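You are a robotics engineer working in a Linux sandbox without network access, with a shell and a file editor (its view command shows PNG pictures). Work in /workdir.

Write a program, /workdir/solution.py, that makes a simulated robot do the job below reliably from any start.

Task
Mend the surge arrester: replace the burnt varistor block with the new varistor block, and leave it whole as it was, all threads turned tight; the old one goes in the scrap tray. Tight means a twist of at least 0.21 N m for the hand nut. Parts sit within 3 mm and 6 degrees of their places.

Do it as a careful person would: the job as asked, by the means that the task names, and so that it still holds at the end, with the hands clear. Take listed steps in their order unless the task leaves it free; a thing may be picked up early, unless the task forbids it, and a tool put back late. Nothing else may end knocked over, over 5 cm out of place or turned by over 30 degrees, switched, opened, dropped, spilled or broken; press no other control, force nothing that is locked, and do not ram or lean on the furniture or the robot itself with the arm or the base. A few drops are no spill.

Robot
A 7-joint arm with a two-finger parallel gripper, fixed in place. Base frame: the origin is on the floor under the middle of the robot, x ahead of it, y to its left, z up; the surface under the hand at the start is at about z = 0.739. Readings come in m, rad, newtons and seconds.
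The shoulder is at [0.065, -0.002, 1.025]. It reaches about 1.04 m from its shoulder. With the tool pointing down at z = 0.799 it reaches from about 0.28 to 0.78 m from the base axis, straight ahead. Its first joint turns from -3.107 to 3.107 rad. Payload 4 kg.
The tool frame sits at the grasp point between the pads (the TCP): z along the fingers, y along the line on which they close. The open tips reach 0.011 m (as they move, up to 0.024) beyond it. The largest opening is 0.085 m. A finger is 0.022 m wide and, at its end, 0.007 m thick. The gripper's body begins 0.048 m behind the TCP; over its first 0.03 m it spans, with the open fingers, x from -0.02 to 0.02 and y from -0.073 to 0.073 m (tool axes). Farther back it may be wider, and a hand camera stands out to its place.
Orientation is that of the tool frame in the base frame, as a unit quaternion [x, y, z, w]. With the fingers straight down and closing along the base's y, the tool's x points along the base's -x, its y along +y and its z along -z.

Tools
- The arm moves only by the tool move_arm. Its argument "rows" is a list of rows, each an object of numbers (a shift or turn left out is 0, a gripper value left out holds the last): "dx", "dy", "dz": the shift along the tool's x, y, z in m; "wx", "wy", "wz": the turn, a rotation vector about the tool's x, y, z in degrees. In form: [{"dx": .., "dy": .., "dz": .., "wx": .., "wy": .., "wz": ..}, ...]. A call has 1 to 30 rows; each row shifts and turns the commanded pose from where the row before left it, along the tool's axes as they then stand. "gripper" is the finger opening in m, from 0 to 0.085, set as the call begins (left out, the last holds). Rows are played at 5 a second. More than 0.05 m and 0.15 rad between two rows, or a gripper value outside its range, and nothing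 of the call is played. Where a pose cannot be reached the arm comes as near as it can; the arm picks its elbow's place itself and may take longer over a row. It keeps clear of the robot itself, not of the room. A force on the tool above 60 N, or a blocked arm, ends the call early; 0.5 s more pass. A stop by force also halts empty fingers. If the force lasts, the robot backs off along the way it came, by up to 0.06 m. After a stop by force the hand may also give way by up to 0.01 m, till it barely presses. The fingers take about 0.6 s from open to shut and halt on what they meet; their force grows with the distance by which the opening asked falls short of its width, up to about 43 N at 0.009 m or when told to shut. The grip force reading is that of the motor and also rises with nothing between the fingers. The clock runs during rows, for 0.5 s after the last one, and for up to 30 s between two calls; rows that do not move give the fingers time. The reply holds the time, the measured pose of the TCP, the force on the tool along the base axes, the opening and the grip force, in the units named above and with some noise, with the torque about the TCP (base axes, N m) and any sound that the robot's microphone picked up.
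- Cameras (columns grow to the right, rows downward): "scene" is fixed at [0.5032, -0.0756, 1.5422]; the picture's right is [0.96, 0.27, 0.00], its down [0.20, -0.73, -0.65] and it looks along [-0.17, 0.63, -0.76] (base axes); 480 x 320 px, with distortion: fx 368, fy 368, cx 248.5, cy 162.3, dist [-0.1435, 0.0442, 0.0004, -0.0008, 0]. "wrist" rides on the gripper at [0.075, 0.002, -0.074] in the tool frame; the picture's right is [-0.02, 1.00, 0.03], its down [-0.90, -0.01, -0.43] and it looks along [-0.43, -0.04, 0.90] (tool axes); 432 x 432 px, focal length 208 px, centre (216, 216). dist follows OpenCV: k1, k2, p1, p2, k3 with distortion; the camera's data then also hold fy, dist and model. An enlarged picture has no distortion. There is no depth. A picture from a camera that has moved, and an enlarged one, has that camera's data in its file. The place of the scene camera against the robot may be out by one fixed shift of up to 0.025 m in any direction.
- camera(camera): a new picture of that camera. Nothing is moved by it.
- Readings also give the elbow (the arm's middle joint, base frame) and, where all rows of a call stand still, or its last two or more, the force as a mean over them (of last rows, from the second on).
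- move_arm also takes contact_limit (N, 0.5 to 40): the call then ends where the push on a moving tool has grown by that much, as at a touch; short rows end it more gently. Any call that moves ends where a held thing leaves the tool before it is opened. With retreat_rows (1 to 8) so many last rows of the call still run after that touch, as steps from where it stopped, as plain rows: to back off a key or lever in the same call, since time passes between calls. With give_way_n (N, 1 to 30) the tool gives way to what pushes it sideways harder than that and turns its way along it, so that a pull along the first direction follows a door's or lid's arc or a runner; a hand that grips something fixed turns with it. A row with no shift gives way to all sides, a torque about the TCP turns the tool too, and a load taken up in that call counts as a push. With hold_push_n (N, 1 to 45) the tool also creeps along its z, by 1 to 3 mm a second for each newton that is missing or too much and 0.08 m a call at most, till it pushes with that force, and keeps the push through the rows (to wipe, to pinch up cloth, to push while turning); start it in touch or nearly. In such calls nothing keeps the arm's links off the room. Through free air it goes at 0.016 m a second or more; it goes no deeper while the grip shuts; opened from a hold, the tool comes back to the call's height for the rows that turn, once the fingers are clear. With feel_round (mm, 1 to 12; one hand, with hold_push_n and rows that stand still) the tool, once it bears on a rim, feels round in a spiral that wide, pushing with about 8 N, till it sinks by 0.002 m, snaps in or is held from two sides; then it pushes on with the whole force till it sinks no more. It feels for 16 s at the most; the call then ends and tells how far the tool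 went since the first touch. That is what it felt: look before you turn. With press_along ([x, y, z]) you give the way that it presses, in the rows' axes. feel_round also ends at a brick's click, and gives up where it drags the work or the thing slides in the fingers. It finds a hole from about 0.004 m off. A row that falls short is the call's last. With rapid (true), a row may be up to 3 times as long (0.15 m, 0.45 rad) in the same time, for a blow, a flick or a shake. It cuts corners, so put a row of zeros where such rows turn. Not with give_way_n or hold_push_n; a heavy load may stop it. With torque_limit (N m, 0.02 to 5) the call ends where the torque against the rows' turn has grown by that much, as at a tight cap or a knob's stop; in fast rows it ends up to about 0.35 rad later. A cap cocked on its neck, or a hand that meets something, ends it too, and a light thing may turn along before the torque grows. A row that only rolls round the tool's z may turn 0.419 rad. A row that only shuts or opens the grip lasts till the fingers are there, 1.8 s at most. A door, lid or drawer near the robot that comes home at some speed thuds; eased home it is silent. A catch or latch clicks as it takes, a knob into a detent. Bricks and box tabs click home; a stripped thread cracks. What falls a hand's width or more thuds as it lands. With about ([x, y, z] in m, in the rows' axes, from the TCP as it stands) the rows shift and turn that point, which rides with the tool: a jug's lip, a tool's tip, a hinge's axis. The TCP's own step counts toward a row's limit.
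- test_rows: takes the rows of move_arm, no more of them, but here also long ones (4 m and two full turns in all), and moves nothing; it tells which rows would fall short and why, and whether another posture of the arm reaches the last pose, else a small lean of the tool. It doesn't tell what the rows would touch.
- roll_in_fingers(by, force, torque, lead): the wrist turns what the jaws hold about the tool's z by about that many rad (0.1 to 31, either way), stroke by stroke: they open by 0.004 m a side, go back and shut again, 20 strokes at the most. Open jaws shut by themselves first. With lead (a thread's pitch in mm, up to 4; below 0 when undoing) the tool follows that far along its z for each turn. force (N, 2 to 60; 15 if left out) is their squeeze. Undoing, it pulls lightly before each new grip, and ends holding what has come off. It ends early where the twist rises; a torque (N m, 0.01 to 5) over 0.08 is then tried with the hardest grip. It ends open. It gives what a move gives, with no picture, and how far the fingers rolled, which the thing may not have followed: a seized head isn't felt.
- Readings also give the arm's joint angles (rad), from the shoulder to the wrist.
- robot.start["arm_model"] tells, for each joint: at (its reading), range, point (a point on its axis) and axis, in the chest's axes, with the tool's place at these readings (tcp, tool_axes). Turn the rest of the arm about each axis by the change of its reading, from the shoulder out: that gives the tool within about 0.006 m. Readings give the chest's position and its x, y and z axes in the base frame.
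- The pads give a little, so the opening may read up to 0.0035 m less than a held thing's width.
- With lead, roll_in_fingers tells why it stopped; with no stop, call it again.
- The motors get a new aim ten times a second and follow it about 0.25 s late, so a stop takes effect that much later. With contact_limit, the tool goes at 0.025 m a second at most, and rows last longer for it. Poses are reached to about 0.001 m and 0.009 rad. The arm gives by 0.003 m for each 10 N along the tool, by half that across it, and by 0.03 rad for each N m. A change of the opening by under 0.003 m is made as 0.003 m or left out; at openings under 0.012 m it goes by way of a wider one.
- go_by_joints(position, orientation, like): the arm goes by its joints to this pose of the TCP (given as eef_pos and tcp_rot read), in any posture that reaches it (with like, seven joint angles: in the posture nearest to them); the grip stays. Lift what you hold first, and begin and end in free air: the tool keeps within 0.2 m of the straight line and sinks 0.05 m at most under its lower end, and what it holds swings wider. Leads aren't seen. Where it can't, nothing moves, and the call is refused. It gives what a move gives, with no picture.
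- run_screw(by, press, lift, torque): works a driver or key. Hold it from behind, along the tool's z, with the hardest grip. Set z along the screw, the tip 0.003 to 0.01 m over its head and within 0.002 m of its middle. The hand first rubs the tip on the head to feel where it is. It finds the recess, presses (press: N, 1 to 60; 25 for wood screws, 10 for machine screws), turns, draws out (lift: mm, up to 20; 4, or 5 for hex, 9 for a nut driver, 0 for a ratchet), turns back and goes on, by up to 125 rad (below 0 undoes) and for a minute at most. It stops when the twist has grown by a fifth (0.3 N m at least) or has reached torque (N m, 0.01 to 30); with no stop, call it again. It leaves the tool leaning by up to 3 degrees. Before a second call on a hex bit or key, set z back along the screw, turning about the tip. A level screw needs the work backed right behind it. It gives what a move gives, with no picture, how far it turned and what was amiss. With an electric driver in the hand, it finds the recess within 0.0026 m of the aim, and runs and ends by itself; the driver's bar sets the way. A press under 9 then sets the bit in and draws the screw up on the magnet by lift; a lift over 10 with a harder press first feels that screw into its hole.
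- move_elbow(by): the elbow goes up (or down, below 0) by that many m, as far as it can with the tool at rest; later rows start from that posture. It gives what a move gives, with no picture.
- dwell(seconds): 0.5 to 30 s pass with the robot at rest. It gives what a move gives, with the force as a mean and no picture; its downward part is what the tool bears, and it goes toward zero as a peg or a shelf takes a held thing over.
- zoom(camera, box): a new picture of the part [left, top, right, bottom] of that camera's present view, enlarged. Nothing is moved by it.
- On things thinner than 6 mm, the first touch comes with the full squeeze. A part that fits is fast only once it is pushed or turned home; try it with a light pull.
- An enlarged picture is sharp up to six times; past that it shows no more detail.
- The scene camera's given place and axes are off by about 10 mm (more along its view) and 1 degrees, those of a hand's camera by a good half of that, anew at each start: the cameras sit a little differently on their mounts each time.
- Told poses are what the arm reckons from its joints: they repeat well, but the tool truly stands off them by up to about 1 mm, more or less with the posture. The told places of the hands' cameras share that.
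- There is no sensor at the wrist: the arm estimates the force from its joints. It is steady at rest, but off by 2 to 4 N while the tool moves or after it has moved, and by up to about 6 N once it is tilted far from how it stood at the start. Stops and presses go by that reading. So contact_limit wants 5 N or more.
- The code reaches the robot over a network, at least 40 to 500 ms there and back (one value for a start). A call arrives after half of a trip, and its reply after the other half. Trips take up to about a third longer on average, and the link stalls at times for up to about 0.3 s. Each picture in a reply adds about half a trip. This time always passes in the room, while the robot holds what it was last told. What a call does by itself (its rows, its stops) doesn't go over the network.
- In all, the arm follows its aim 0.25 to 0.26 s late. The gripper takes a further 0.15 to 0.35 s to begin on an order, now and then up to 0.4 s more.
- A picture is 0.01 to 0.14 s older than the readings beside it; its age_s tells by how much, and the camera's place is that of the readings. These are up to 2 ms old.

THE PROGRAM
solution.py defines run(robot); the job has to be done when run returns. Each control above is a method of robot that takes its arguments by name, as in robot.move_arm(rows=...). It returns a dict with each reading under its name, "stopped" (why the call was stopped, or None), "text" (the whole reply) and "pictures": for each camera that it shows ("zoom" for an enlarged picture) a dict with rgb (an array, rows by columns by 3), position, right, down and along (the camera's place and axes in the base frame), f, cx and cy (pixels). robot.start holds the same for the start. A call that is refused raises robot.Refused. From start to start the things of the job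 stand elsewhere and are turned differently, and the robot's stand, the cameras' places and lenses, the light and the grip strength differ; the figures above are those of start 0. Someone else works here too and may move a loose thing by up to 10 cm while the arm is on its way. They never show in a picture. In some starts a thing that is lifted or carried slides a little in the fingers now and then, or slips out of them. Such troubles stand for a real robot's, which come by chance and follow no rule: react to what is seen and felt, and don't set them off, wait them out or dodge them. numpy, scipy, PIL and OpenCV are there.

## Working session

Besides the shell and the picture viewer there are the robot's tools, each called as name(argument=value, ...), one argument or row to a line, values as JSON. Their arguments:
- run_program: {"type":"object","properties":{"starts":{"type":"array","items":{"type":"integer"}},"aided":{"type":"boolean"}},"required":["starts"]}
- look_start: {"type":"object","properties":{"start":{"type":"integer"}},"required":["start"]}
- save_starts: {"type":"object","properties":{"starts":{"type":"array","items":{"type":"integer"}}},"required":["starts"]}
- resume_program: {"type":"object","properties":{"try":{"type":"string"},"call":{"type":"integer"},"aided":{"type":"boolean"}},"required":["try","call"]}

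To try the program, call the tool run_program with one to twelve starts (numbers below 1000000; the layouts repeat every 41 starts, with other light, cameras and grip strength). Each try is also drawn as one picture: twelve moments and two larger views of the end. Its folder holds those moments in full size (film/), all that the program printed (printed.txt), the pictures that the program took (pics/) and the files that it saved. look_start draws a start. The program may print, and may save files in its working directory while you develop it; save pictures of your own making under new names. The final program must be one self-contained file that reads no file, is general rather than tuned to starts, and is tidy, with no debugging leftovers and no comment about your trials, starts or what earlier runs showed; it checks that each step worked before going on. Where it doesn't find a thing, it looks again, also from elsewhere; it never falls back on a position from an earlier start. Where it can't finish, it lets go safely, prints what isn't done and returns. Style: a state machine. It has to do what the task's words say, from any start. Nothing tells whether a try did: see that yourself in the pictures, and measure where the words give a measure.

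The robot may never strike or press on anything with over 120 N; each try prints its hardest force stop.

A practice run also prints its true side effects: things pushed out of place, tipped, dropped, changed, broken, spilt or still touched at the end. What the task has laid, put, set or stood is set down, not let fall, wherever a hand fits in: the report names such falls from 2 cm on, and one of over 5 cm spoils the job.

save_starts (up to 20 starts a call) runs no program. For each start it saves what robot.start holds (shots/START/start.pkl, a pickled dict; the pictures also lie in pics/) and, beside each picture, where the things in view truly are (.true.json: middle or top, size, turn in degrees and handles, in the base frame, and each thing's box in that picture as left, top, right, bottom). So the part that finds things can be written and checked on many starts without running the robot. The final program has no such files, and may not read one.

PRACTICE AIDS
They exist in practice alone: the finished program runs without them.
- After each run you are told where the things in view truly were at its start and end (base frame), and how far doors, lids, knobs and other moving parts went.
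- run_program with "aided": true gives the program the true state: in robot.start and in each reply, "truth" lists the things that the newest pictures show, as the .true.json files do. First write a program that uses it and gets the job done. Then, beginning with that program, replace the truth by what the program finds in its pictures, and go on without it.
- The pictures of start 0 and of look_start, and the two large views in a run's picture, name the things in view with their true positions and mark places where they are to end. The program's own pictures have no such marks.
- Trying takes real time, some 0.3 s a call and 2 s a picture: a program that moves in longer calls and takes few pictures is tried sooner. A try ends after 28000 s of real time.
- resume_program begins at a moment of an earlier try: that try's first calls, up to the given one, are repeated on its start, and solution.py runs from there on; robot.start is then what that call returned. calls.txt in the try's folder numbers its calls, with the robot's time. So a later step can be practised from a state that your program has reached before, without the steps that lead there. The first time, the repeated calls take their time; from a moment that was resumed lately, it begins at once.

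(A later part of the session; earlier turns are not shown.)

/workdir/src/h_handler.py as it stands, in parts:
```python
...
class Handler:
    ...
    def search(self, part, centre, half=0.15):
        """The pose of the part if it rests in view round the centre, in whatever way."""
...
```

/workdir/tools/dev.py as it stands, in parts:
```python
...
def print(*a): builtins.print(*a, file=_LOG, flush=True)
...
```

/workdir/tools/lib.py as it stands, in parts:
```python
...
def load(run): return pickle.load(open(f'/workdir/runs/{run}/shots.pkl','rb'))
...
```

```bash
cd /workdir && cat src/k_repair.py; cat tools/dev.py tools/build.sh tools/lg.sh tools/ed.py
```

```text
# ---------------------------------------------------------------- the job

TABLE_HEIGHT = 0.739
THREAD_PITCH = 1.25     # mm
TIGHT = 0.45            # N m

# Where the brass ring is looked at from: yaw from the arm's heading, tilt, and the ring's place in the tool's axes.
RING_VIEWS = [(-1.57, 0.0, (0.06, 0.0, 0.065)), (-1.57, 0.45, (0.0, 0.0, 0.055)), (-1.57, -0.45, (0.0, 0.0, 0.045)),
              (-3.1, 0.0, (0.0, 0.0, 0.035)), (-2.0, 0.0, (0.0, 0.0, 0.035)), (-0.8, 0.0, (0.0, 0.0, 0.035)),
              (-0.8, 0.0, (0.04, 0.06, 0.07)), (-0.8, 0.0, (0.04, -0.06, 0.07)), (-0.8, 0.2, (0.0, 0.0, 0.16))]


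class State(Enum):
    SURVEY = auto()
    MEASURE = auto()
    MAP = auto()
    CHOOSE = auto()
    INSPECT = auto()
    FIND = auto()
    PICK_UP = auto()
    UNSCREW = auto()
    LIFT = auto()
    SET_DOWN = auto()
    FIND_TRAY = auto()
    PUT_ON = auto()
    TIGHTEN = auto()
    CHECK = auto()
    DONE = auto()


class Place(Enum):
    TABLE = auto()
    TRAY = auto()
    ROD = auto()


class Repair:
    """The state machine. Each state is a method of its name that returns the next state."""

    TRIES = 10

    def __init__(self, robot):
        self.robot = robot
        self.arm = Arm(robot)
        self.hand = Hand(self.arm)
        self.sightings = self.arrester_sightings()
        self.visits = Counter()
        self.foot = self.scale = self.bench = self.handler = None
        self.spare = self.burnt = self.disc = self.nut = None
        self.stack = []                 # the parts on the rod, from the bottom up
        self.to_fit = []                # the parts that are to go on, from the top down
        self.part = self.goal = None    # the part whose turn it is, and its place

    def run(self):
        state = State.SURVEY
        try:
            while state is not State.DONE:
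                state = self.step(state)
            print("The arrester is mended, its nut is tight, and the burnt block is in the scrap tray.")
        except (GiveUp, self.robot.Refused) as reason:
            self.give_up(reason)

    def step(self, state):
        _G['state'] = f"{state.name} {self.part.name if self.part else ''}"; print('STATE', _G['state'], self.goal)  # DEV
        self.visits[state, self.part, self.goal] += 1
        if self.visits[state, self.part, self.goal] > self.TRIES:
            raise GiveUp(f"the step {state.name} keeps failing")
        try:
            return getattr(self, state.name.lower())()
        except Slipped:
            print(f"The {self.part.name} slipped out of the fingers.")
            self.handler.let_go(self.part.shape.width + 0.014)
            return State.FIND
        except Hindered:
            print('HINDERED')  # DEV
            return state

    # -------- getting to know the bench

    def arrester_sightings(self):
        """Places where the hand's camera sees an arrester, looking first where the scene camera suggests."""
        scene = View(self.robot.camera(camera="scene")["pictures"]["scene"])
        aim = scene.on_plane(scene.centre, TABLE_HEIGHT)
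        sweep = [at_height(SHOULDER + 0.58 * heading(azimuth(aim) + turn), TABLE_HEIGHT)
                 for turn in (0, 0.3, -0.3, 0.8, -0.8)]
        for point in [find_arrester(scene, aim, 0.4), *sweep]:
            if point is not None:
                self.arm.swing_to(overlook(point))
                foot = find_arrester(self.hand.look(), point, 0.25)
                if foot is not None:
                    yield foot

    def survey(self):
        self.arm.grip(WIDEST)
        self.foot = next(self.sightings, None)
        if self.foot is None:
            raise GiveUp("the arrester was not found")
        return State.MEASURE

    def measure(self):
        """Find the rod's axis, the parts' size and the camera's error from views all round the nut."""
        ring, sightings = self.foot + UP * 0.143, []
        for number, (turn, tilt, offset) in enumerate(RING_VIEWS):
            self.arm.move(Tool.at(ring, offset, azimuth(ring) + turn, tilt).within_reach())
            view = self.hand.look(ring, 0.04 if sightings else 0.05)
            pixels = find_brass_ring(view, ring, 0.03)
            if pixels is not None:
                sightings.append((self.arm.axes, view, pixels))
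                shift, twist, ring, misfit = calibrate(sightings, self.foot[2] + 0.143)
            elif len(sightings) <= number / 2:
                break
        if len(sightings) >= len(RING_VIEWS) - 1 and misfit < 0.4 * MM:
            for axes, view, _ in sightings:
                view.correct(axes @ shift, twist)
            support, self.scale, plate = measure_plate([view for _, view, _ in sightings], ring)
            print('CAL', shift, twist, ring, round(misfit * 1000, 2), round(support, 2), self.scale)  # DEV
            if support > 0.2:
                self.hand.correct(shift, twist)
                self.foot = plate - UP * 114.3 * MM * self.scale
                return State.MAP
        self.arm.move(overlook(self.foot))
        return State.SURVEY

    def map(self):
        self.arm.move(overlook(self.foot))
        self.bench = Bench(self.hand.look(), self.foot, self.scale)
        self.handler = Handler(self.hand, self.bench)
        self.spare = make_block("new varistor block", self.scale)
        self.disc, self.nut = make_disc(self.scale), make_nut(self.scale)
        blocks = [make_block("sound varistor block", self.scale) for _ in range(3)]
        self.stack = [*blocks, self.disc, make_housing(self.scale), make_plate(self.scale), self.nut]
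        for part, height in zip(self.stack, (29, 51.7, 74.4, 97.1, 29, 108.6, 120)):
            part.pose = part.seat = Pose(self.foot + UP * (height * MM * self.scale + part.shape.height / 2))
        self.bench.parts = [*self.stack, self.spare]
        print('MAP', self.foot, self.bench.tray, self.bench.leaflet); pickle.dump((self.foot, self.scale), open('foot.pkl', 'wb'))  # DEV
        self.seek(self.spare, (self.foot + self.bench.tray.centre) / 2 if self.bench.tray else self.foot)
        return State.CHOOSE

    def seek(self, part, near):
        """Look for a loose part: near a place from two sides, then farther and farther round it."""
        near = at_height(near, self.foot[2])
        around = near + np.vstack([circle(0.2, 0, 6), circle(0.4, 0, 10)])
        around = around[abs(length(around[:, :2] - SHOULDER[:2]) - 0.55) < 0.27]
        self.handler.rise()
        self.arm.grip(WIDEST)
        for point, turn in [(near, -0.6), (near, -2.4), *((point, -0.6) for point in around), (near, -4.6)]:
            self.handler.travel(overlook(point, 0.27, turn))
            pose = self.handler.search(part, point)
            if pose:
                part.pose = pose
                return
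        raise GiveUp(f"the {part.name} was not found")

    def find(self):
        part = self.part
        if self.bench.off_axis(part.pose.centre) < 0.03:
            self.handler.rise()
            self.arm.grip(WIDEST)
            self.face_the_rod(part.seat.centre)
            pose = self.handler.confirm(part, part.seat, rise=5 * MM)
            if pose:
                part.pose = pose
                return State.PICK_UP
        near, part.pose = part.pose.centre, Pose(at_height(part.pose.centre, self.foot[2] + part.shape.height / 2))
        self.seek(part, near)
        return State.PICK_UP

    def find_tray(self):
        near = self.bench.tray.centre if self.bench.tray else self.foot
        for point in [near, self.foot, *(near + circle(0.15, 0, 4))]:
            self.handler.travel(overlook(point))
            tray = self.bench.tray_in(self.hand.look())
            if tray:
                self.bench.tray = tray
                return State.SET_DOWN if self.handler.part else State.CHECK
        raise GiveUp("the scrap tray was not found")

    def face_the_rod(self, point, turn=-1.2):
        tool = Tool.at(point, (0, 0, 0.1), azimuth(point) + turn, 0.35).within_reach()
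        self.handler.travel(tool.no_lower_than(self.handler.clear_height([tool])))

    # -------- deciding

    def choose(self):
        if self.burnt is None and self.stack[-1] is self.disc:
            return State.INSPECT
        if self.burnt is None or self.burnt in self.stack:
            self.part = self.stack.pop()
            self.goal = Place.TRAY if self.part is self.burnt else Place.TABLE
            self.to_fit.append(self.spare if self.part is self.burnt else self.part)
        elif self.to_fit:
            self.part, self.goal = self.to_fit[-1], Place.ROD
        else:
            return State.FIND_TRAY
        return State.PICK_UP

    def inspect(self):
        """The burnt block is the one of the three whose side is dark and not green."""
        blocks, turn = self.stack[:3], -0.7 - 0.5 * self.visits[State.INSPECT, self.part, self.goal]
        self.face_the_rod(blocks[1].seat.centre, turn)
        view = self.hand.look(blocks[1].seat.centre, 0.05)
        side = circle(blocks[1].shape.radius, 0, 40)
        side = side[unit(side) @ unit((view.position - self.foot) * LEVEL) > 0.5]
        charred = [np.median(view.sample(view.tints, block.seat.centre + side) @ [-0.3, 1, 0]) for block in blocks]
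        print('    charred', charred)  # DEV
        if max(charred) - np.median(charred) < 0.2:
            return State.INSPECT
        self.burnt = blocks[np.argmax(charred)]
        self.burnt.name, self.burnt.paint = "burnt varistor block", [(r, z, BLACK) for r, z, _ in self.burnt.paint]
        self.spare.seat = self.burnt.seat
        return State.CHOOSE

    # -------- moving a part

    def pick_up(self):
        part, handler = self.part, self.handler
        screwed_on = part is self.nut and self.bench.off_axis(part.pose.centre) < 5 * MM
        grasp = handler.plan_grasp(part, self.goal is Place.ROD, [0.0] if screwed_on else TILTS)
        print('    grasp', grasp, round(grasp.tool.yaw - azimuth(grasp.tool.position), 2))  # DEV
        self.arm.grip(grasp.gap)
        handler.travel(grasp.tool.shifted(UP * HOVER))
        expected, seen = part.pose, handler.confirm(part, part.pose)
        if seen is None:
            return State.FIND
        part.pose = seen
        if length(seen.centre - expected.centre) > 4 * MM or angle_between(seen.axis, expected.axis) > 0.12:
            return State.PICK_UP
        tool = grasp.tool.shifted(seen.centre - expected.centre)
        self.arm.settle(tool.shifted(UP * 0.025))
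        if self.arm.feel_down(tool) < 0.3 * part.grip_depth * MM:
            if screwed_on:
                return State.UNSCREW
            if handler.close_on(part):
                handler.take_over(part)
                return State.LIFT
        handler.let_go(grasp.gap)
        return State.FIND

    def centre_on_nut(self):
        """Bring the open fingers back round the nut, at the height where it is seen. Returns its gap to its seat."""
        nut = self.nut
        seen = self.handler.confirm(nut, nut.pose, rise=3 * MM)
        if seen is None:
            raise Slipped
        nut.pose = Pose(at_height(self.foot, seen.centre[2]))
        below = fingertip(nut.shape.width) - nut.grip_depth * MM * self.scale + nut.shape.height / 2
        self.arm.settle(Tool.at(nut.pose.centre, (0, 0, below), self.arm.tool.yaw))
        return nut.pose.centre[2] - nut.seat.centre[2]

    def unscrew(self):
        firm = self.visits[State.UNSCREW, self.part, self.goal] > 4
        reply = self.arm.call("roll_in_fingers", by=-31, force=60 if firm else 35, lead=-THREAD_PITCH)
        if "come off" not in reply["text"]:
            self.centre_on_nut()
            return State.UNSCREW
        self.nut.pose = Pose(self.nut.seat.centre + UP * 0.01)
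        self.handler.take_over(self.nut)
        return State.LIFT

    def lift(self):
        """Draw the part straight up, off the rod if it is on it."""
        handler = self.handler
        if not self.arm.move(self.arm.tool.no_lower_than(handler.clear_height([self.arm.tool])), 0.01, contact_limit=25):
            handler.let_go(self.part.shape.width + 0.014)
            return State.FIND
        return State.PUT_ON if handler.check_hold() and self.goal is Place.ROD else State.SET_DOWN

    def set_down(self):
        """Leave the part in the tray, or on the table for later or for a better grip."""
        part, handler, bench = self.part, self.handler, self.bench
        scrap = self.goal is Place.TRAY
        if scrap and not bench.tray:
            return State.FIND_TRAY
        spot = bench.tray.centre + UP * bench.TRAY_FLOOR if scrap else bench.free_spot(part)
        stance = handler.plan_release([spot, spot - 0.02 * heading(azimuth(spot))])
        print('    release', stance)  # DEV
        if not (stance and self.lower_onto(spot, stance, scrap)):
            bench.rule_out(spot)
            return State.FIND_TRAY if scrap else State.SET_DOWN
        handler.let_go(stance.gap)
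        if part.pose.lean < 0.5:
            part.pose = Pose(at_height(part.pose.centre, spot[2] + part.shape.height / 2))
        self.arm.move(self.arm.tool.shifted(UP * HOVER), step=0.015)
        seen = handler.confirm(part, part.pose)
        if seen is None:
            return State.FIND
        part.pose = seen
        return State.CHOOSE if scrap or (self.goal is Place.TABLE and seen.lean < PLUMB) else State.PICK_UP

    def lower_onto(self, spot, stance, red):
        """Carry the part over the spot and, if that is free, lower it till it bears. Tells whether it does."""
        handler = self.handler
        handler.travel(stance.tool.shifted(UP * 0.12))
        view = self.hand.look(spot, 0.1)
        ground = level_grid(spot, self.part.shape.span + 5 * MM, 2 * MM).reshape(-1, 3)
        view.hide(self.part.shape.hull(handler.held_pose()))
        ground = ground[view.shows(ground[:, None] + circle(0.015, 0, 6)).all(1)]
        redness = view.sample(view.tints, ground)[:, 1] - self.bench.tint[1]
        wrong = ~is_plain(view, ground) | ((redness > 0.45) != red) if len(ground) else ground
        print('    ground', len(ground), wrong.sum())  # DEV
        if wrong.sum() > 25:
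            return False
        handler.travel(stance.tool.shifted(UP * 0.025))
        return self.arm.feel_down(stance.tool.shifted(UP * -0.009), force=6) < 0.018

    def put_on(self):
        part, handler = self.part, self.handler
        stance = handler.plan_seating(part, handler.hold)
        if stance is None or (part is self.nut and abs(stance.tool.tilt) > PLUMB):
            return State.SET_DOWN
        stroke = self.bench.rod_top - part.seat.centre[2] + part.shape.height / 2
        handler.travel(stance.tool.shifted(UP * (stroke + 0.01)))
        if not handler.check_hold():
            return State.SET_DOWN
        if abs(upright_tilt(handler.hold) - stance.tool.tilt) > 0.02:
            return State.PUT_ON
        tool = Tool.at(part.seat.centre, handler.hold.centre, stance.tool.yaw, stance.tool.tilt)
        self.arm.settle(tool.shifted(UP * (stroke + 0.007)))
        short = self.arm.feel_down(tool.shifted(UP * -0.004)) - 0.004
        print('    short', round(short * 1000, 1), 'of', round(stroke * 1000, 1), stance)  # DEV
        if short > (stroke - 0.002 if part is self.nut else 0.007):
            return State.LIFT
        if part is self.nut:
            return State.TIGHTEN
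        handler.let_go(stance.gap)
        self.arm.move(self.arm.tool.shifted(UP * HOVER), step=0.015)
        seen = handler.confirm(part, part.seat, rise=2 * MM)
        if seen is None or length(seen.centre - part.seat.centre) > 3 * MM:
            return State.FIND
        return self.fitted()

    def fitted(self):
        self.part.pose = self.part.seat
        self.stack.append(self.to_fit.pop())
        return State.CHOOSE

    def tighten(self):
        handler = self.handler
        if handler.part:
            self.nut.pose, handler.part = handler.held_pose(), None
        reply = self.arm.call("roll_in_fingers", by=31, force=30, lead=THREAD_PITCH, torque=TIGHT)
        gap = self.centre_on_nut()
        print('    gap', round(gap * 1000, 1))  # DEV
        if "rose to the torque" not in reply["text"]:
            return State.TIGHTEN
        if gap > 2 * MM:
            return State.UNSCREW
        handler.rise()
        self.arm.grip(WIDEST)
        return self.fitted()

    # -------- ending

    def check(self):
        """With the hand high over the tray: the burnt block is still in it."""
        self.part, self.goal = self.burnt, Place.TRAY
        self.seek(self.burnt, self.bench.tray.centre)
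        return State.DONE if self.bench.tray.outside(self.burnt.pose.centre) < -0.008 else State.PICK_UP

    def give_up(self, reason):
        undone = [f"the {part.name} is not fitted" for part in reversed(self.to_fit)]
        if self.burnt is None or self.burnt in self.stack or self.goal is Place.TRAY:
            undone.insert(0, "the burnt block is not in the scrap tray")
        print(f"Stopped, as {reason}. Not done: {'; '.join(undone)}.")
        if self.handler:
            with suppress(GiveUp, Slipped, Hindered, self.robot.Refused):
                if self.handler.part:
                    self.goal = Place.TABLE
                    self.set_down()
            with suppress(Slipped, self.robot.Refused):
                if self.handler.part:
                    self.arm.feel_down(self.arm.tool.shifted(UP * (self.foot[2] - self.arm.position[2])))
            self.handler.let_go(self.arm.gap + 0.012)
            self.handler.rise()


def run(robot):
    Repair(robot).run()


# ================================================================ development harness
import pickle, builtins, traceback, time
np.set_printoptions(precision=4, suppress=True, linewidth=220)
_LOG = open('log.txt', 'w'); _SHOTS = []; _G = dict(n=0, truth=None, state='', inject=None)
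def print(*a): builtins.print(*a, file=_LOG, flush=True)
_SKIP = ('clock','eef_pos','tcp_rot','force','moment','finger_gap','grasp_force','joint angles','elbow','chest position','chest axes','mean force')
class _Proxy:
    def __init__(s, r): s.r = r; s.start = r.start; s.Refused = r.Refused
    def __getattr__(s, name):
        def f(**k):
            try: o = getattr(s.r, name)(**k)
            except s.r.Refused as e: print('  REFUSED', name, e); raise
            _G['n'] += 1
            if name in ('camera', 'zoom'): _G['truth'] = o.get('truth'); return o
            extra = [l[:150] for l in o['text'].split('\n') if l.split(':')[0] not in _SKIP and not l.startswith(('joints allow', 'stopped'))]
            print(' ', _G['n'], name, len(k.get('rows', '')), {a: (round(b, 3) if isinstance(b, float) else b) for a, b in k.items() if a not in ('rows', 'position', 'orientation', 'like')} or '', 't', o.get('clock'), 'p', o.get('eef_pos'), 'F', o.get('force'), 'g', o.get('finger_gap'), 'q', np.round(o.get('joint angles', 0), 2).tolist(), (o['stopped'] or '')[:110], extra or '')
            return o
        return f
_look = Hand.look
def _look2(self, point=None, half=None):
    v = _look(self, point, half)
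    _SHOTS.append(dict(tag=_G['state'], pic=dict(rgb=v.rgb.astype(np.uint8), position=v.position.copy(), right=v.axes[:, 0].copy(), down=v.axes[:, 1].copy(), along=v.axes[:, 2].copy(), f=v.focal[0], cx=v.centre[0] + .5, cy=v.centre[1] + .5), hidden=np.packbits(v.hidden > 0), p=self.arm.position, R=self.arm.axes, gap=self.arm.gap, truth=_G['truth'], point=point, half=half, n=_G['n']))
    print(' ', _G['n'], 'pic', len(_SHOTS) - 1, half)
    return v
Hand.look = _look2
_run = run
def run(robot):
    t = time.process_time()
    try: _run(_Proxy(robot))
    except Exception: print('CRASH', traceback.format_exc()); builtins.print('CRASH')
    finally:
        pickle.dump(_SHOTS, open('shots.pkl', 'wb')); print('CPU', round(time.process_time() - t))
#!/bin/bash
# build.sh            -> clean solution.py (lines marked DEV are dropped)
# build.sh files...   -> development build with those files appended
cd /workdir
if [ $# = 0 ]; then cat src/*.py | grep -v '# DEV' > solution.py; else cat src/*.py "$@" > solution.py; fi
python -m py_compile solution.py && wc -l solution.py
#!/bin/bash
# short log without the calls
grep -vE '^  [0-9]+ (move_arm|pic|go_by)' /workdir/runs/$1/log.txt | sed -E 's/Stance\(tool=Tool\(position=array\(//; s/np.float64\(([-0-9]+\.[0-9]{1,2})[0-9e-]*\)/\1/g; s/gap=([0-9]\.[0-9]{3})[0-9]*/gap=\1/; s/Place\.//; s/varistor //; s/([0-9]\.[0-9]{3})[0-9]+/\1/g; s/  +/ /g; s/array//g' | cut -c1-${2:-170}
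def sub(f,a,b):
    import glob
    f=glob.glob(f'/workdir/src/{f}*')[0]; s=open(f).read(); assert s.count(a)==1,(f,a,s.count(a)); open(f,'w').write(s.replace(a,b))
def between(f,a,b,new):
    import glob
    f=glob.glob(f'/workdir/src/{f}*')[0]; s=open(f).read(); i=s.index(a); j=s.index(b,i) if b else len(s); open(f,'w').write(s[:i]+new+s[j:])
```

```bash
cd /workdir && ls runs | tail -5; grep -n "STATE" runs/010_start0/log.txt | sed -n 20,50p | cut -c1-100; grep -n -A14 "STATE SET_DOWN burnt" runs/010_start0/log.txt | sed -n 1,60p | cut -c1-260
```

```text
009_start9
010_start0
010_start3
010_start7
010_start9
130:STATE INSPECT porcelain housing Place.TABLE
134:STATE CHOOSE porcelain housing Place.TABLE
135:STATE PICK_UP pressure disc Place.TABLE
147:STATE LIFT pressure disc Place.TABLE
151:STATE SET_DOWN pressure disc Place.TABLE
162:STATE CHOOSE pressure disc Place.TABLE
163:STATE PICK_UP burnt varistor block Place.TRAY
175:STATE LIFT burnt varistor block Place.TRAY
179:STATE SET_DOWN burnt varistor block Place.TRAY
184:STATE FIND_TRAY burnt varistor block Place.TRAY
187:STATE SET_DOWN burnt varistor block Place.TRAY
192:STATE FIND_TRAY burnt varistor block Place.TRAY
195:STATE SET_DOWN burnt varistor block Place.TRAY
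200:STATE FIND_TRAY burnt varistor block Place.TRAY
203:STATE SET_DOWN burnt varistor block Place.TRAY
210:STATE FIND_TRAY burnt varistor block Place.TRAY
213:STATE SET_DOWN burnt varistor block Place.TRAY
220:STATE FIND_TRAY burnt varistor block Place.TRAY
223:STATE SET_DOWN burnt varistor block Place.TRAY
230:STATE FIND_TRAY burnt varistor block Place.TRAY
233:STATE SET_DOWN burnt varistor block Place.TRAY
240:STATE FIND_TRAY burnt varistor block Place.TRAY
243:STATE SET_DOWN burnt varistor block Place.TRAY
250:STATE FIND_TRAY burnt varistor block Place.TRAY
253:STATE SET_DOWN burnt varistor block Place.TRAY
258:STATE FIND_TRAY burnt varistor block Place.TRAY
261:STATE SET_DOWN burnt varistor block Place.TRAY
266:STATE FIND_TRAY burnt varistor block Place.TRAY
269:STATE SET_DOWN burnt varistor block Place.TRAY
179:STATE SET_DOWN burnt varistor block Place.TRAY
180-    release Stance(tool=Tool(position=array([0.5856, 0.3784, 0.7742]), yaw=np.float64(-1.4695161816878393), tilt=np.float64(0.0021663198769815407)), gap=np.float64(0.05022424999999991), cost=np.float64(0.2186895671348264))
181-  120 move_arm 18  t 353.1 p [0.5853, 0.3773, 0.8935] F [-0.9, 0.0, 0.3] g 0.03 q [0.51, 0.97, -0.31, 0.84, 0.26, 1.37, 0.92]  
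182-  121 pic 34 0.1
183-    ground 441 28
184-STATE FIND_TRAY burnt varistor block Place.TRAY
185-  122 move_arm 20  t 358.3 p [0.5172, 0.3637, 1.1348] F [-0.4, -0.9, 0.2] g 0.03 q [0.49, 0.7, -0.64, 0.65, 0.48, 1.78, 2.5]  
186-  123 pic 35 None
187:STATE SET_DOWN burnt varistor block Place.TRAY
188-    release Stance(tool=Tool(position=array([0.5848, 0.3786, 0.7742]), yaw=np.float64(-1.4684621405201195), tilt=np.float64(0.0021663198769815407)), gap=np.float64(0.05022424999999991), cost=np.float64(0.21868940583803698))
189-  124 move_arm 20  t 363.7 p [0.5845, 0.3787, 0.8942] F [0.4, 0.4, 0.8] g 0.03 q [0.52, 0.96, -0.3, 0.84, 0.25, 1.37, 0.93]  
190-  125 pic 36 0.1
191-    ground 441 27
192-STATE FIND_TRAY burnt varistor block Place.TRAY
193-  126 move_arm 20  t 368.9 p [0.5166, 0.3636, 1.1353] F [0.8, -0.1, -0.4] g 0.03 q [0.49, 0.7, -0.62, 0.66, 0.46, 1.78, 2.5]  
194-  127 pic 37 None
195:STATE SET_DOWN burnt varistor block Place.TRAY
196-    release Stance(tool=Tool(position=array([0.585 , 0.3785, 0.7742]), yaw=np.float64(-1.4688637022893414), tilt=np.float64(0.0021663198769815407)), gap=np.float64(0.05022424999999991), cost=np.float64(0.2186894342509744))
197-  128 move_arm 20  t 374.3 p [0.5844, 0.3777, 0.8939] F [0.3, -1.6, -0.9] g 0.03 q [0.51, 0.97, -0.32, 0.84, 0.27, 1.37, 0.93]  
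198-  129 pic 38 0.1
199-    ground 441 28
200-STATE FIND_TRAY burnt varistor block Place.TRAY
201-  130 move_arm 20  t 379.5 p [0.5172, 0.3642, 1.1347] F [-1.3, -1.0, 0.0] g 0.03 q [0.5, 0.71, -0.63, 0.64, 0.48, 1.79, 2.49]  
202-  131 pic 39 None
203:STATE SET_DOWN burnt varistor block Place.TRAY
204-    release Stance(tool=Tool(position=array([0.5846, 0.3783, 0.7742]), yaw=np.float64(-1.468662230186386), tilt=np.float64(0.0021663198769815407)), gap=np.float64(0.05022424999999991), cost=np.float64(0.21868931177453668))
205-  132 move_arm 20  t 384.8 p [0.5837, 0.379, 0.8938] F [-0.9, 0.0, 0.7] g 0.03 q [0.52, 0.96, -0.3, 0.84, 0.25, 1.36, 0.93]  
206-  133 pic 40 0.1
207-    ground 441 22
208-  134 move_arm 8  t 387.6 p [0.5847, 0.3784, 0.7998] F [-0.6, 0.6, 0.6] g 0.03 q [0.51, 1.06, -0.28, 0.96, 0.27, 1.16, 0.9]  
209-  135 move_arm 10 {'contact_limit': 6} t 389.6 p [0.5845, 0.3788, 0.7852] F [-1.2, 0.2, 1.5] g 0.03 q [0.51, 1.07, -0.28, 0.97, 0.27, 1.13, 0.9] stopped in row 6: the force on the tool changed by as much as was asked; the commanded pose now lies on the ro 
210-STATE FIND_TRAY burnt varistor block Place.TRAY
211-  136 move_arm 21  t 394.6 p [0.5146, 0.3643, 1.1344] F [1.4, -0.4, -0.3] g 0.03 q [0.5, 0.7, -0.65, 0.65, 0.49, 1.79, 2.5]  
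212-  137 pic 41 None
213:STATE SET_DOWN burnt varistor block Place.TRAY
214-    release Stance(tool=Tool(position=array([0.5852, 0.3787, 0.7742]), yaw=np.float64(-1.4687138278153777), tilt=np.float64(0.0021663198769815407)), gap=np.float64(0.05022424999999991), cost=np.float64(0.21868951031533435))
215-  138 move_arm 20  t 400.0 p [0.5866, 0.3787, 0.8942] F [-1.7, -0.3, -0.5] g 0.03 q [0.52, 0.96, -0.31, 0.85, 0.26, 1.36, 0.92]  
216-  139 pic 42 0.1
217-    ground 441 24
218-  140 move_arm 8  t 402.8 p [0.5841, 0.3787, 0.7998] F [-0.8, -0.2, 0.8] g 0.03 q [0.51, 1.06, -0.29, 0.95, 0.28, 1.17, 0.91]  
219-  141 move_arm 10 {'contact_limit': 6} t 404.9 p [0.5856, 0.3795, 0.7851] F [-0.8, -0.9, 2.0] g 0.03 q [0.51, 1.08, -0.29, 0.97, 0.28, 1.13, 0.9] stopped in row 7: the force on the tool changed by as much as was asked; the commanded pose now lies on the ro
220-STATE FIND_TRAY burnt varistor block Place.TRAY
221-  142 move_arm 21  t 409.9 p [0.5165, 0.3639, 1.1347] F [-0.8, -0.1, -1.4] g 0.03 q [0.5, 0.71, -0.65, 0.64, 0.49, 1.8, 2.5]  
222-  143 pic 43 None
223:STATE SET_DOWN burnt varistor block Place.TRAY
224-    release Stance(tool=Tool(position=array([0.5852, 0.3787, 0.7742]), yaw=np.float64(-1.4687138278153777), tilt=np.float64(0.0021663198769815407)), gap=np.float64(0.05022424999999991), cost=np.float64(0.21868951031533435))
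225-  144 move_arm 20  t 415.3 p [0.5856, 0.3792, 0.8939] F [-0.8, -1.1, 1.3] g 0.03 q [0.51, 0.97, -0.31, 0.84, 0.26, 1.37, 0.93]  
226-  145 pic 44 0.1
227-    ground 441 16
228-  146 move_arm 8  t 418.1 p [0.5846, 0.3783, 0.7994] F [-0.9, 0.1, 0.0] g 0.03 q [0.51, 1.06, -0.3, 0.96, 0.28, 1.16, 0.9]  
229-  147 move_arm 10 {'contact_limit': 6} t 420.1 p [0.5856, 0.3788, 0.7852] F [-0.5, 0.1, 0.8] g 0.03 q [0.51, 1.08, -0.29, 0.96, 0.28, 1.14, 0.9] stopped in row 7: the force on the tool changed by as much as was asked; the commanded pose now lies on the ro 
230-STATE FIND_TRAY burnt varistor block Place.TRAY
231-  148 move_arm 21  t 425.2 p [0.5157, 0.3643, 1.1348] F [0.4, 0.2, 0.4] g 0.03 q [0.5, 0.71, -0.65, 0.65, 0.5, 1.79, 2.49]  
232-  149 pic 45 None
233:STATE SET_DOWN burnt varistor block Place.TRAY
234-    release Stance(tool=Tool(position=array([0.5857, 0.379 , 0.7742]), yaw=np.float64(-1.4688156095565992), tilt=np.float64(0.0021663198769815407)), gap=np.float64(0.05022424999999991), cost=np.float64(0.21868969067458935))
235-  150 move_arm 20  t 430.6 p [0.5852, 0.3806, 0.8936] F [0.1, -0.3, 1.0] g 0.03 q [0.51, 0.97, -0.32, 0.83, 0.26, 1.37, 0.93]  
236-  151 pic 46 0.1
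237-    ground 441 19
238-  152 move_arm 8  t 433.3 p [0.5854, 0.3793, 0.7993] F [-0.8, -2.2, 0.1] g 0.03 q [0.5, 1.06, -0.3, 0.96, 0.28, 1.16, 0.9]  
```

```bash
cd /workdir && cat tools/sh.py; cat tools/lib.py | head -60; ls runs/010_start0 runs/010_start0/film; sed -n 163,180p runs/010_start0/log.txt | cut -c1-220; grep MAP runs/010_start0/log.txt | cut -c1-400
```

```text
import sys,pickle,re,numpy as np,cv2
# sh.py out cols size regex runs...
out,cols,size,rx=sys.argv[1],int(sys.argv[2]),int(sys.argv[3]),sys.argv[4]
ims=[]
for r in sys.argv[5:]:
    for i,s in enumerate(pickle.load(open(f'/workdir/runs/{r}/shots.pkl','rb'))):
        if re.search(rx,f"{i}:{s['tag']}"):
            im=s['pic']['rgb']; k=size/max(im.shape[:2]); im=cv2.resize(np.ascontiguousarray(im),None,fx=k,fy=k,interpolation=cv2.INTER_AREA)
            t=np.zeros((size,size,3),np.uint8); t[:im.shape[0],:im.shape[1]]=im[:size,:size]
            cv2.putText(t,f"{r.split('start')[1]} {i} {s['tag'][:24]}",(2,12),0,0.42,(255,255,0),1); ims.append(t)
while len(ims)%cols: ims.append(ims[0]*0)
cv2.imwrite(out,np.vstack([np.hstack(ims[i:i+cols]) for i in range(0,len(ims),cols)])[:,:,::-1])
import pickle,glob,sys,os
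src=''.join(open(f).read() for f in sorted(glob.glob('/workdir/src/*.py')))
exec(compile(src,'solution_src','exec'))
np.set_printoptions(precision=2,suppress=True,linewidth=200)
def load(run): return pickle.load(open(f'/workdir/runs/{run}/shots.pkl','rb'))
def overlay(view,shape,pose,size=432,text='',crop=None):
    im=np.ascontiguousarray(view.rgb.astype(np.uint8)); k=size/im.shape[1]; im=cv2.resize(im,None,fx=k,fy=k,interpolation=cv2.INTER_AREA if k<1 else cv2.INTER_CUBIC)
    if pose is not None:
        p,t=shape.outline(pose,view.position)
        for u in (view.project(p+pose.centre)+0.5)*k-0.5: cv2.circle(im,(int(u[0]*16),int(u[1]*16)),12,(0,255,255),-1,cv2.LINE_AA,4)
    cv2.putText(im,text,(2,12),0,0.42,(255,255,0),1); return im
def sheet(ims,cols,out='/workdir/v/a.png'):
    h=max(i.shape[0] for i in ims); w=max(i.shape[1] for i in ims)
    ims=[np.pad(i,((0,h-i.shape[0]),(0,w-i.shape[1]),(0,0))) for i in ims]
    while len(ims)%cols: ims.append(ims[0]*0)
    cv2.imwrite(out,np.vstack([np.hstack(ims[i:i+cols]) for i in range(0,len(ims),cols)])[:,:,::-1])
def cview(s,cal):
    v=View(s['pic'])
    if v.rgb.shape[0]==432:
        v.position=v.position+s['R']@cal[0]; v.axes=v.axes@Rotation.from_rotvec(cal[1]).as_matrix()
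    return v
def data005():
    if os.path.exists('/workdir/v/cal005.pkl'): C=pickle.load(open('/workdir/v/cal005.pkl','rb'))
    for k,(cal,S,tz) in C.items(): yield k,load(k),cal,S,tz
def sview(s):
    v=View(s['pic']); v.hidden=np.unpackbits(s['hidden']).reshape(v.hidden.shape).astype(np.float32); return v
def runs(n): return sorted([os.path.basename(d) for d in glob.glob(f'/workdir/runs/{n:03d}_*')],key=lambda d:int(d.split('start')[1].split('_')[0]))
class FakeHand(Hand):
    def __init__(s,cam=(0.08,0,-0.075)):
        s.arm=None; s.lens=type('L',(),{})(); s.lens.position=np.array(cam)
def world(k,i=10):
    foot,S=pickle.load(open(f'/workdir/runs/{k}/foot.pkl','rb')); sh=load(k); b=Bench(sview(sh[i]),foot,S)
    st=[*[make_block('b%d'%j,S) for j in range(3)],make_disc(S),make_housing(S),make_plate(S),make_nut(S)]
    for part, height in zip(st, (29, 51.7, 74.4, 97.1, 29, 108.6, 120)): part.pose = part.seat = Pose(foot + UP * (height * MM * S + part.shape.height / 2))
    b.parts=st; return b,sh
runs/010_start0:
calls.txt
film
film.png
foot.pkl
log.txt
pics
printed.txt
shots.pkl
solution.py

runs/010_start0/film:
00_0s.png
01_8s.png
02_27s.png
03_41s.png
04_130s.png
05_224s.png
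06_263s.png
07_295s.png
08_348s.png
09_390s.png
10_461s.png
11_490s.png
STATE PICK_UP burnt varistor block Place.TRAY
    grasp Stance(tool=Tool(position=array([0.3304, 0.5326, 0.8414]), yaw=np.float64(0.05372757153353169), tilt=np.float64(0.0)), gap=np.float64(0.05022424999999991), cost=np.float64(0.009439510239319483)) -1.05
  109 move_arm 1 {'gripper': 0.05} t 331.8 p [0.1763, 0.4961, 0.8057] F [-0.3, -0.4, 1.7] g 0.05 q [0.96, 0.86, -0.65, 1.58, 0.61, 0.92, 1.61]  
  110 move_arm 12  t 335.0 p [0.3309, 0.5325, 0.8817] F [-0.6, -0.4, 0.2] g 0.05 q [0.81, 0.91, -0.64, 1.13, 0.52, 1.26, 1.78]  
  111 pic 32 0.037112124999999954
    confirm burnt varistor block [-0.1291  0.1407 -0.0004] [0. 0. 1.] 0.52 0.44
  112 move_arm 3  t 336.8 p [0.3307, 0.5321, 0.8665] F [-0.3, 0.3, 0.8] g 0.05 q [0.81, 0.93, -0.64, 1.15, 0.53, 1.22, 1.77]  
  113 move_arm 2  t 338.0 p [0.3291, 0.5331, 0.8668] F [-0.1, 0.3, 0.3] g 0.05 q [0.82, 0.92, -0.63, 1.16, 0.53, 1.22, 1.76]  
  114 move_arm 2  t 339.1 p [0.3306, 0.5324, 0.8655] F [-0.5, 0.8, 0.7] g 0.05 q [0.81, 0.93, -0.63, 1.15, 0.53, 1.22, 1.76]  
  115 move_arm 2  t 340.3 p [0.3303, 0.5333, 0.8668] F [-0.4, -0.1, 0.0] g 0.05 q [0.82, 0.93, -0.64, 1.14, 0.53, 1.23, 1.77]  
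  116 move_arm 8 {'contact_limit': 7} t 342.6 p [0.3309, 0.5326, 0.8418] F [0.4, -0.8, 2.2] g 0.05 q [0.82, 0.96, -0.62, 1.18, 0.54, 1.17, 1.76]  
  117 move_arm 1 {'gripper': 0.018} t 344.2 p [0.3307, 0.5325, 0.8415] F [0.9, -0.3, 1.7] g 0.03 q [0.81, 0.95, -0.62, 1.19, 0.55, 1.16, 1.75]  
STATE LIFT burnt varistor block Place.TRAY
  118 move_arm 8 {'contact_limit': 25} t 348.0 p [0.3302, 0.5323, 0.9107] F [0.4, 1.0, -0.6] g 0.03 q [0.82, 0.88, -0.65, 1.09, 0.51, 1.32, 1.79]  
  119 pic 33 0.037112124999999954
    hold [ 0.2029 -0.2104 -0.1127] 0.7 [ 0.0769 -0.2098 -0.0705] 0.013 0.72
STATE SET_DOWN burnt varistor block Place.TRAY
    release Stance(tool=Tool(position=array([0.5856, 0.3784, 0.7742]), yaw=np.float64(-1.4695161816878393), tilt=np.float64(0.0021663198769815407)), gap=np.float64(0.05022424999999991), cost=np.float64(0.2186895671348264
STATE MAP  None
MAP [0.3304 0.5326 0.7399] Rectangle(centre=array([0.5854, 0.3789, 0.7399]), yaw=np.float64(0.982793660764939), half=array([0.0563, 0.0727])) Rectangle(centre=array([0.4164, 0.739 , 0.7399]), yaw=np.float64(0.9509251227301299), half=array([0.1 , 0.23]))
```

```bash
cd /workdir; python -c "
import json
d=json.load(open('shots/0/pics/000_scene.true.json'))
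for t in (d if isinstance(d,list) else d.get('things',d)): print(t)
" | cut -c1-260
```

```text
{'name': 'varistor block', 'centre': [0.408, 0.442, 0.751], 'size': [0.03, 0.03, 0.023], 'yaw': -158.0, 'tilt': 0, 'foot_top_z': [0.739, 0.762], 'box': [264, 213, 276, 228]}
{'name': 'porcelain housing', 'centre': [0.331, 0.532, 0.807], 'size': [0.055, 0.055, 0.079], 'yaw': -41.0, 'tilt': 0, 'foot_top_z': [0.768, 0.847], 'box': [240, 166, 261, 189]}
{'name': 'end plate', 'centre': [0.331, 0.532, 0.853], 'size': [0.048, 0.048, 0.011], 'yaw': -41.0, 'tilt': 0, 'foot_top_z': [0.848, 0.859], 'box': [241, 155, 260, 170]}
{'name': 'hand nut', 'centre': [0.331, 0.532, 0.869], 'size': [0.027, 0.027, 0.017], 'yaw': -28.0, 'tilt': 0, 'foot_top_z': [0.86, 0.877], 'box': [245, 151, 257, 162]}
{'name': 'scrap tray', 'top': [0.584, 0.378, 0.743], 'size': [0.136, 0.105], 'yaw': -34.0}
```

```bash
cd /workdir && rm -f v/a.png; python tools/sh.py v/a.png 3 432 '^(40|41|44):' 010_start0; python - <<'E'
import cv2,numpy as np
a=cv2.imread('/workdir/v/a.png'); b=cv2.imread('/workdir/runs/010_start0/film/09_390s.png'); print(b.shape)
b=cv2.resize(b,(a.shape[1],int(b.shape[0]*a.shape[1]/b.shape[1])))
cv2.imwrite('/workdir/v/a.png',np.vstack([a,b]))
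E
```

```text
(400, 640, 3)
```

View /workdir/v/a.png

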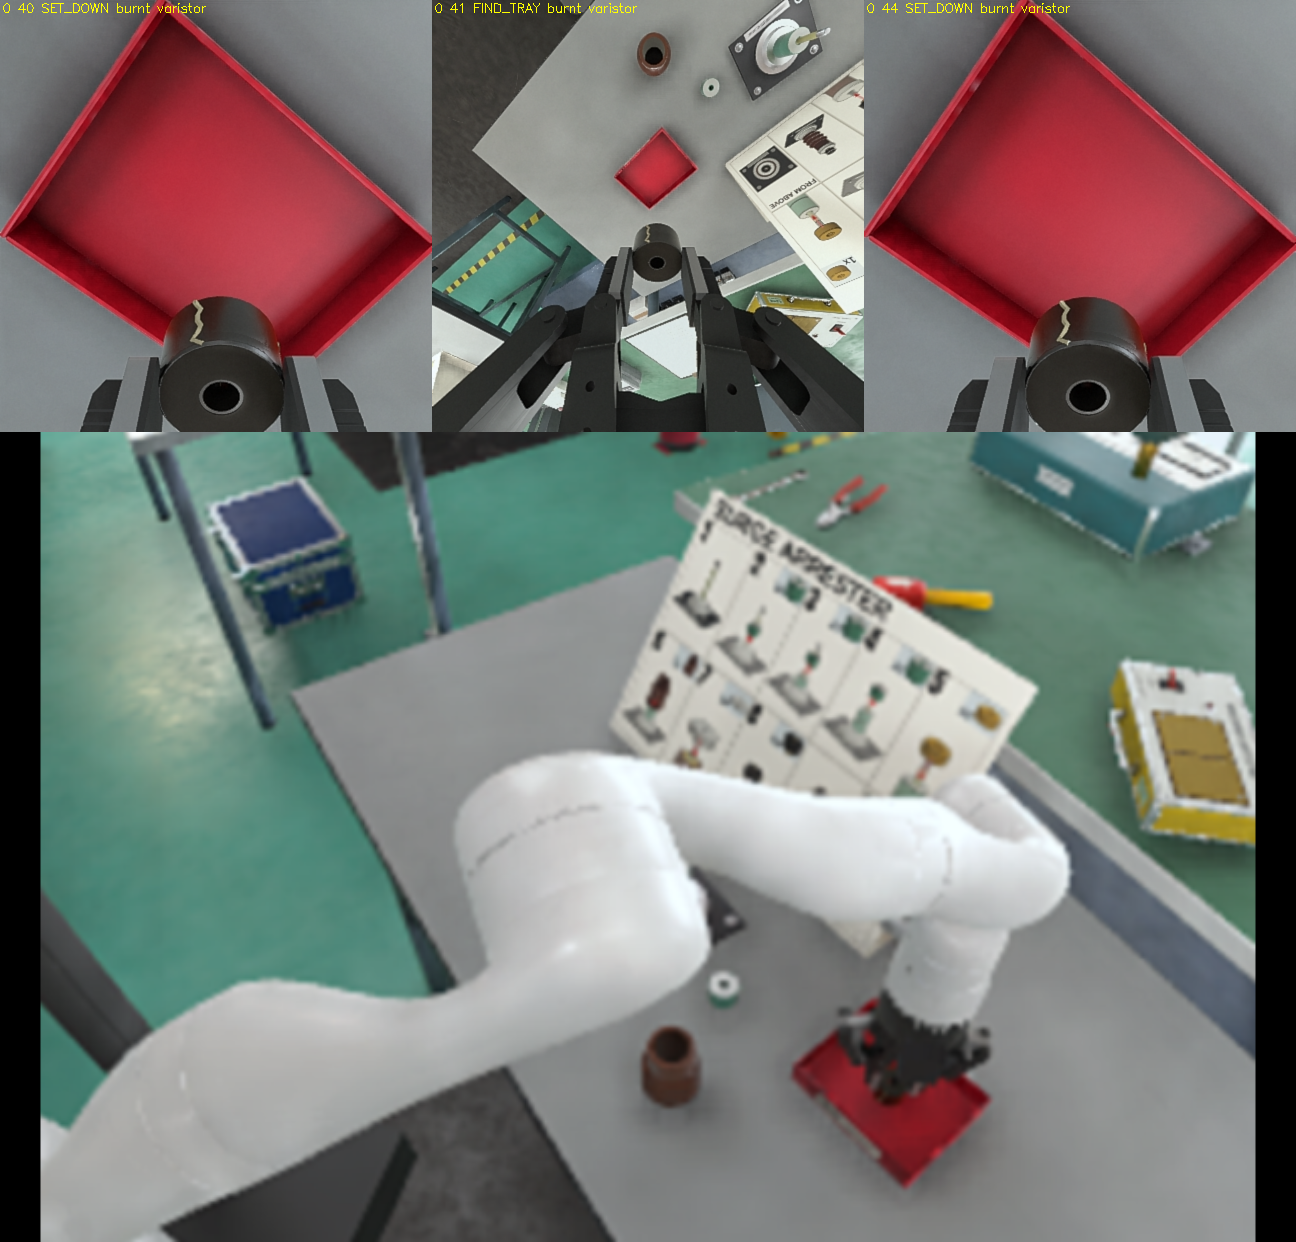

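```bash
cd /workdir && for s in 0 3 7 9; do echo == $s; grep -E "STATE SET_DOWN|release|contact_limit': 6|ground" runs/010_start$s/log.txt | python -c "
import sys,re
name=z=g=None
for l in sys.stdin:
    if 'STATE' in l: name=l.split('SET_DOWN')[1].strip()
    elif 'release' in l:
        m=re.search(r'array\(\[(.*?)\]',l); p=[float(x) for x in m.group(1).split(',')] if m else None
    elif 'ground' in l:
        g=l.split()[1:]
        if int(float(g[1]))>25: print('   rejected',name,p,g)
    else:
        q=eval(re.search(r' p (\[.*?\])',l).group(1)); print(name,p,g,'stop dz %.1f'%((q[2]-p[2]+0.003)*1000),re.search(r'F (\[.*?\])',l).group(1), re.search(r'row \d+',l).group(0) if 'row' in l else '')
"; done
```

```text
== 0
hand nut Place.TABLE [0.2227, 0.4323, 0.7704] ['400', '0'] stop dz -0.1 [0.7, -0.5, 3.0] row 10
end plate Place.TABLE [0.1825, 0.5865, 0.7665] ['826', '0'] stop dz -0.2 [0.4, -1.1, 1.4] row 10
porcelain housing Place.TABLE [0.3837, 0.3309, 0.8267] ['1321', '0'] stop dz -0.1 [1.2, -0.1, 1.6] row 10
pressure disc Place.TABLE [0.1761, 0.4955, 0.7689] ['441', '0'] stop dz 0.1 [0.3, 0.8, 1.4] row 10
   rejected burnt varistor block Place.TRAY [0.5856, 0.3784, 0.7742] ['441', '28']
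   rejected burnt varistor block Place.TRAY [0.5848, 0.3786, 0.7742] ['441', '27']
   rejected burnt varistor block Place.TRAY [0.585, 0.3785, 0.7742] ['441', '28']
burnt varistor block Place.TRAY [0.5846, 0.3783, 0.7742] ['441', '22'] stop dz 14.0 [-1.2, 0.2, 1.5] row 6
burnt varistor block Place.TRAY [0.5852, 0.3787, 0.7742] ['441', '24'] stop dz 13.9 [-0.8, -0.9, 2.0] row 7
burnt varistor block Place.TRAY [0.5852, 0.3787, 0.7742] ['441', '16'] stop dz 14.0 [-0.5, 0.1, 0.8] row 7
burnt varistor block Place.TRAY [0.5857, 0.379, 0.7742] ['441', '19'] stop dz 13.7 [-0.3, -1.2, 0.5] row 7
burnt varistor block Place.TRAY [0.5862, 0.3793, 0.7742] ['441', '22'] stop dz 13.7 [-0.9, -0.9, 0.7] row 6
   rejected burnt varistor block Place.TRAY [0.587, 0.3801, 0.7742] ['441', '33']
   rejected burnt varistor block Place.TRAY [0.587, 0.3803, 0.7742] ['441', '29']
burnt varistor block Place.TRAY [0.297, 0.3847, 0.7702] ['441', '0'] stop dz 16.3 [-0.6, 0.3, 1.6] row 6
== 3
hand nut Place.TABLE [0.2823, 0.4678, 0.7633] ['361', '0'] stop dz -1.9 [1.0, -0.9, 1.4] row 10
end plate Place.TABLE [0.2225, 0.5218, 0.7592] ['841', '0'] stop dz -1.4 [0.3, -1.0, 0.5] row 10
porcelain housing Place.TABLE [0.1377, 0.5846, 0.818] ['1783', '0'] stop dz -0.8 [1.4, -0.3, 1.5] row 10
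pressure disc Place.TABLE [0.3284, 0.4097, 0.7614] ['441', '0'] stop dz -1.4 [1.8, -0.3, 1.2] row 10
sound varistor block Place.TABLE [0.3542, 0.4596, 0.7623] ['441', '0'] stop dz -1.4 [1.2, -0.5, 0.8] row 10
   rejected burnt varistor block Place.TRAY [0.5051, 0.401, 0.7695] ['441', '124']
   rejected burnt varistor block Place.TRAY [0.5057, 0.4009, 0.7695] ['441', '117']
   rejected burnt varistor block Place.TRAY [0.5054, 0.4007, 0.7695] ['441', '128']
   rejected burnt varistor block Place.TRAY [0.5055, 0.4004, 0.7695] ['441', '122']
   rejected burnt varistor block Place.TRAY [0.5054, 0.4007, 0.7695] ['441', '119']
   rejected burnt varistor block Place.TRAY [0.5054, 0.401, 0.7695] ['441', '115']
   rejected burnt varistor block Place.TRAY [0.5055, 0.4005, 0.7695] ['441', '125']
   rejected burnt varistor block Place.TRAY [0.5055, 0.4006, 0.7695] ['441', '116']
   rejected burnt varistor block Place.TRAY [0.5052, 0.4002, 0.7695] ['441', '133']
   rejected burnt varistor block Place.TRAY [0.5057, 0.4009, 0.7695] ['441', '128']
burnt varistor block Place.TRAY [0.3539, 0.3612, 0.7655] ['441', '0'] stop dz -1.3 [0.2, 1.3, 0.4] row 10
== 7
hand nut Place.TABLE [0.192, 0.5839, 0.7668] ['441', '0'] stop dz -0.4 [0.2, 1.3, 1.2] row 10
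end plate Place.TABLE [0.1655, 0.4981, 0.7627] ['961', '0'] stop dz -0.1 [0.6, 1.0, 2.7] row 10
   rejected porcelain housing Place.TABLE [0.1134, 0.5702, 0.8277] ['1779', '86']
porcelain housing Place.TABLE [0.5015, 0.4165, 0.8277] ['1811', '0'] stop dz 0.3 [-0.4, 2.0, 0.8] row 10
pressure disc Place.TABLE [0.4699, 0.2082, 0.7653] ['484', '0'] stop dz -0.0 [-0.4, 0.8, 1.7] row 10
sound varistor block Place.TABLE [0.0179, 0.5962, 0.7679] ['484', '0'] stop dz -0.6 [0.4, 2.9, 1.1] row 10
sound varistor block Place.TABLE [0.593, 0.2641, 0.7705] ['484', '0'] stop dz -0.2 [0.1, 1.4, 1.8] row 10
burnt varistor block Place.TRAY [0.3099, 0.3688, 0.7746] ['484', '0'] stop dz -0.1 [0.4, 1.4, 1.4] row 10
== 9
hand nut Place.TABLE [0.2004, 0.5481, 0.7689] ['361', '0'] stop dz -0.7 [-0.4, -1.5, 2.2] row 10
end plate Place.TABLE [0.1359, 0.5935, 0.7676] ['841', '0'] stop dz -0.6 [-1.2, -1.1, 1.4] row 10
   rejected porcelain housing Place.TABLE [0.2219, 0.4917, 0.8254] ['1717', '98']
porcelain housing Place.TABLE [0.5741, 0.3056, 0.8254] ['1760', '0'] stop dz 0.1 [-1.9, -0.3, 1.5] row 10
pressure disc Place.TABLE [0.4192, 0.5369, 0.7693] ['441', '0'] stop dz -0.4 [-1.7, -0.9, 1.1] row 10
burnt varistor block Place.TRAY [0.3942, 0.3707, 0.7759] ['441', '14'] stop dz -0.5 [-2.8, -0.6, 0.7] row 10
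```

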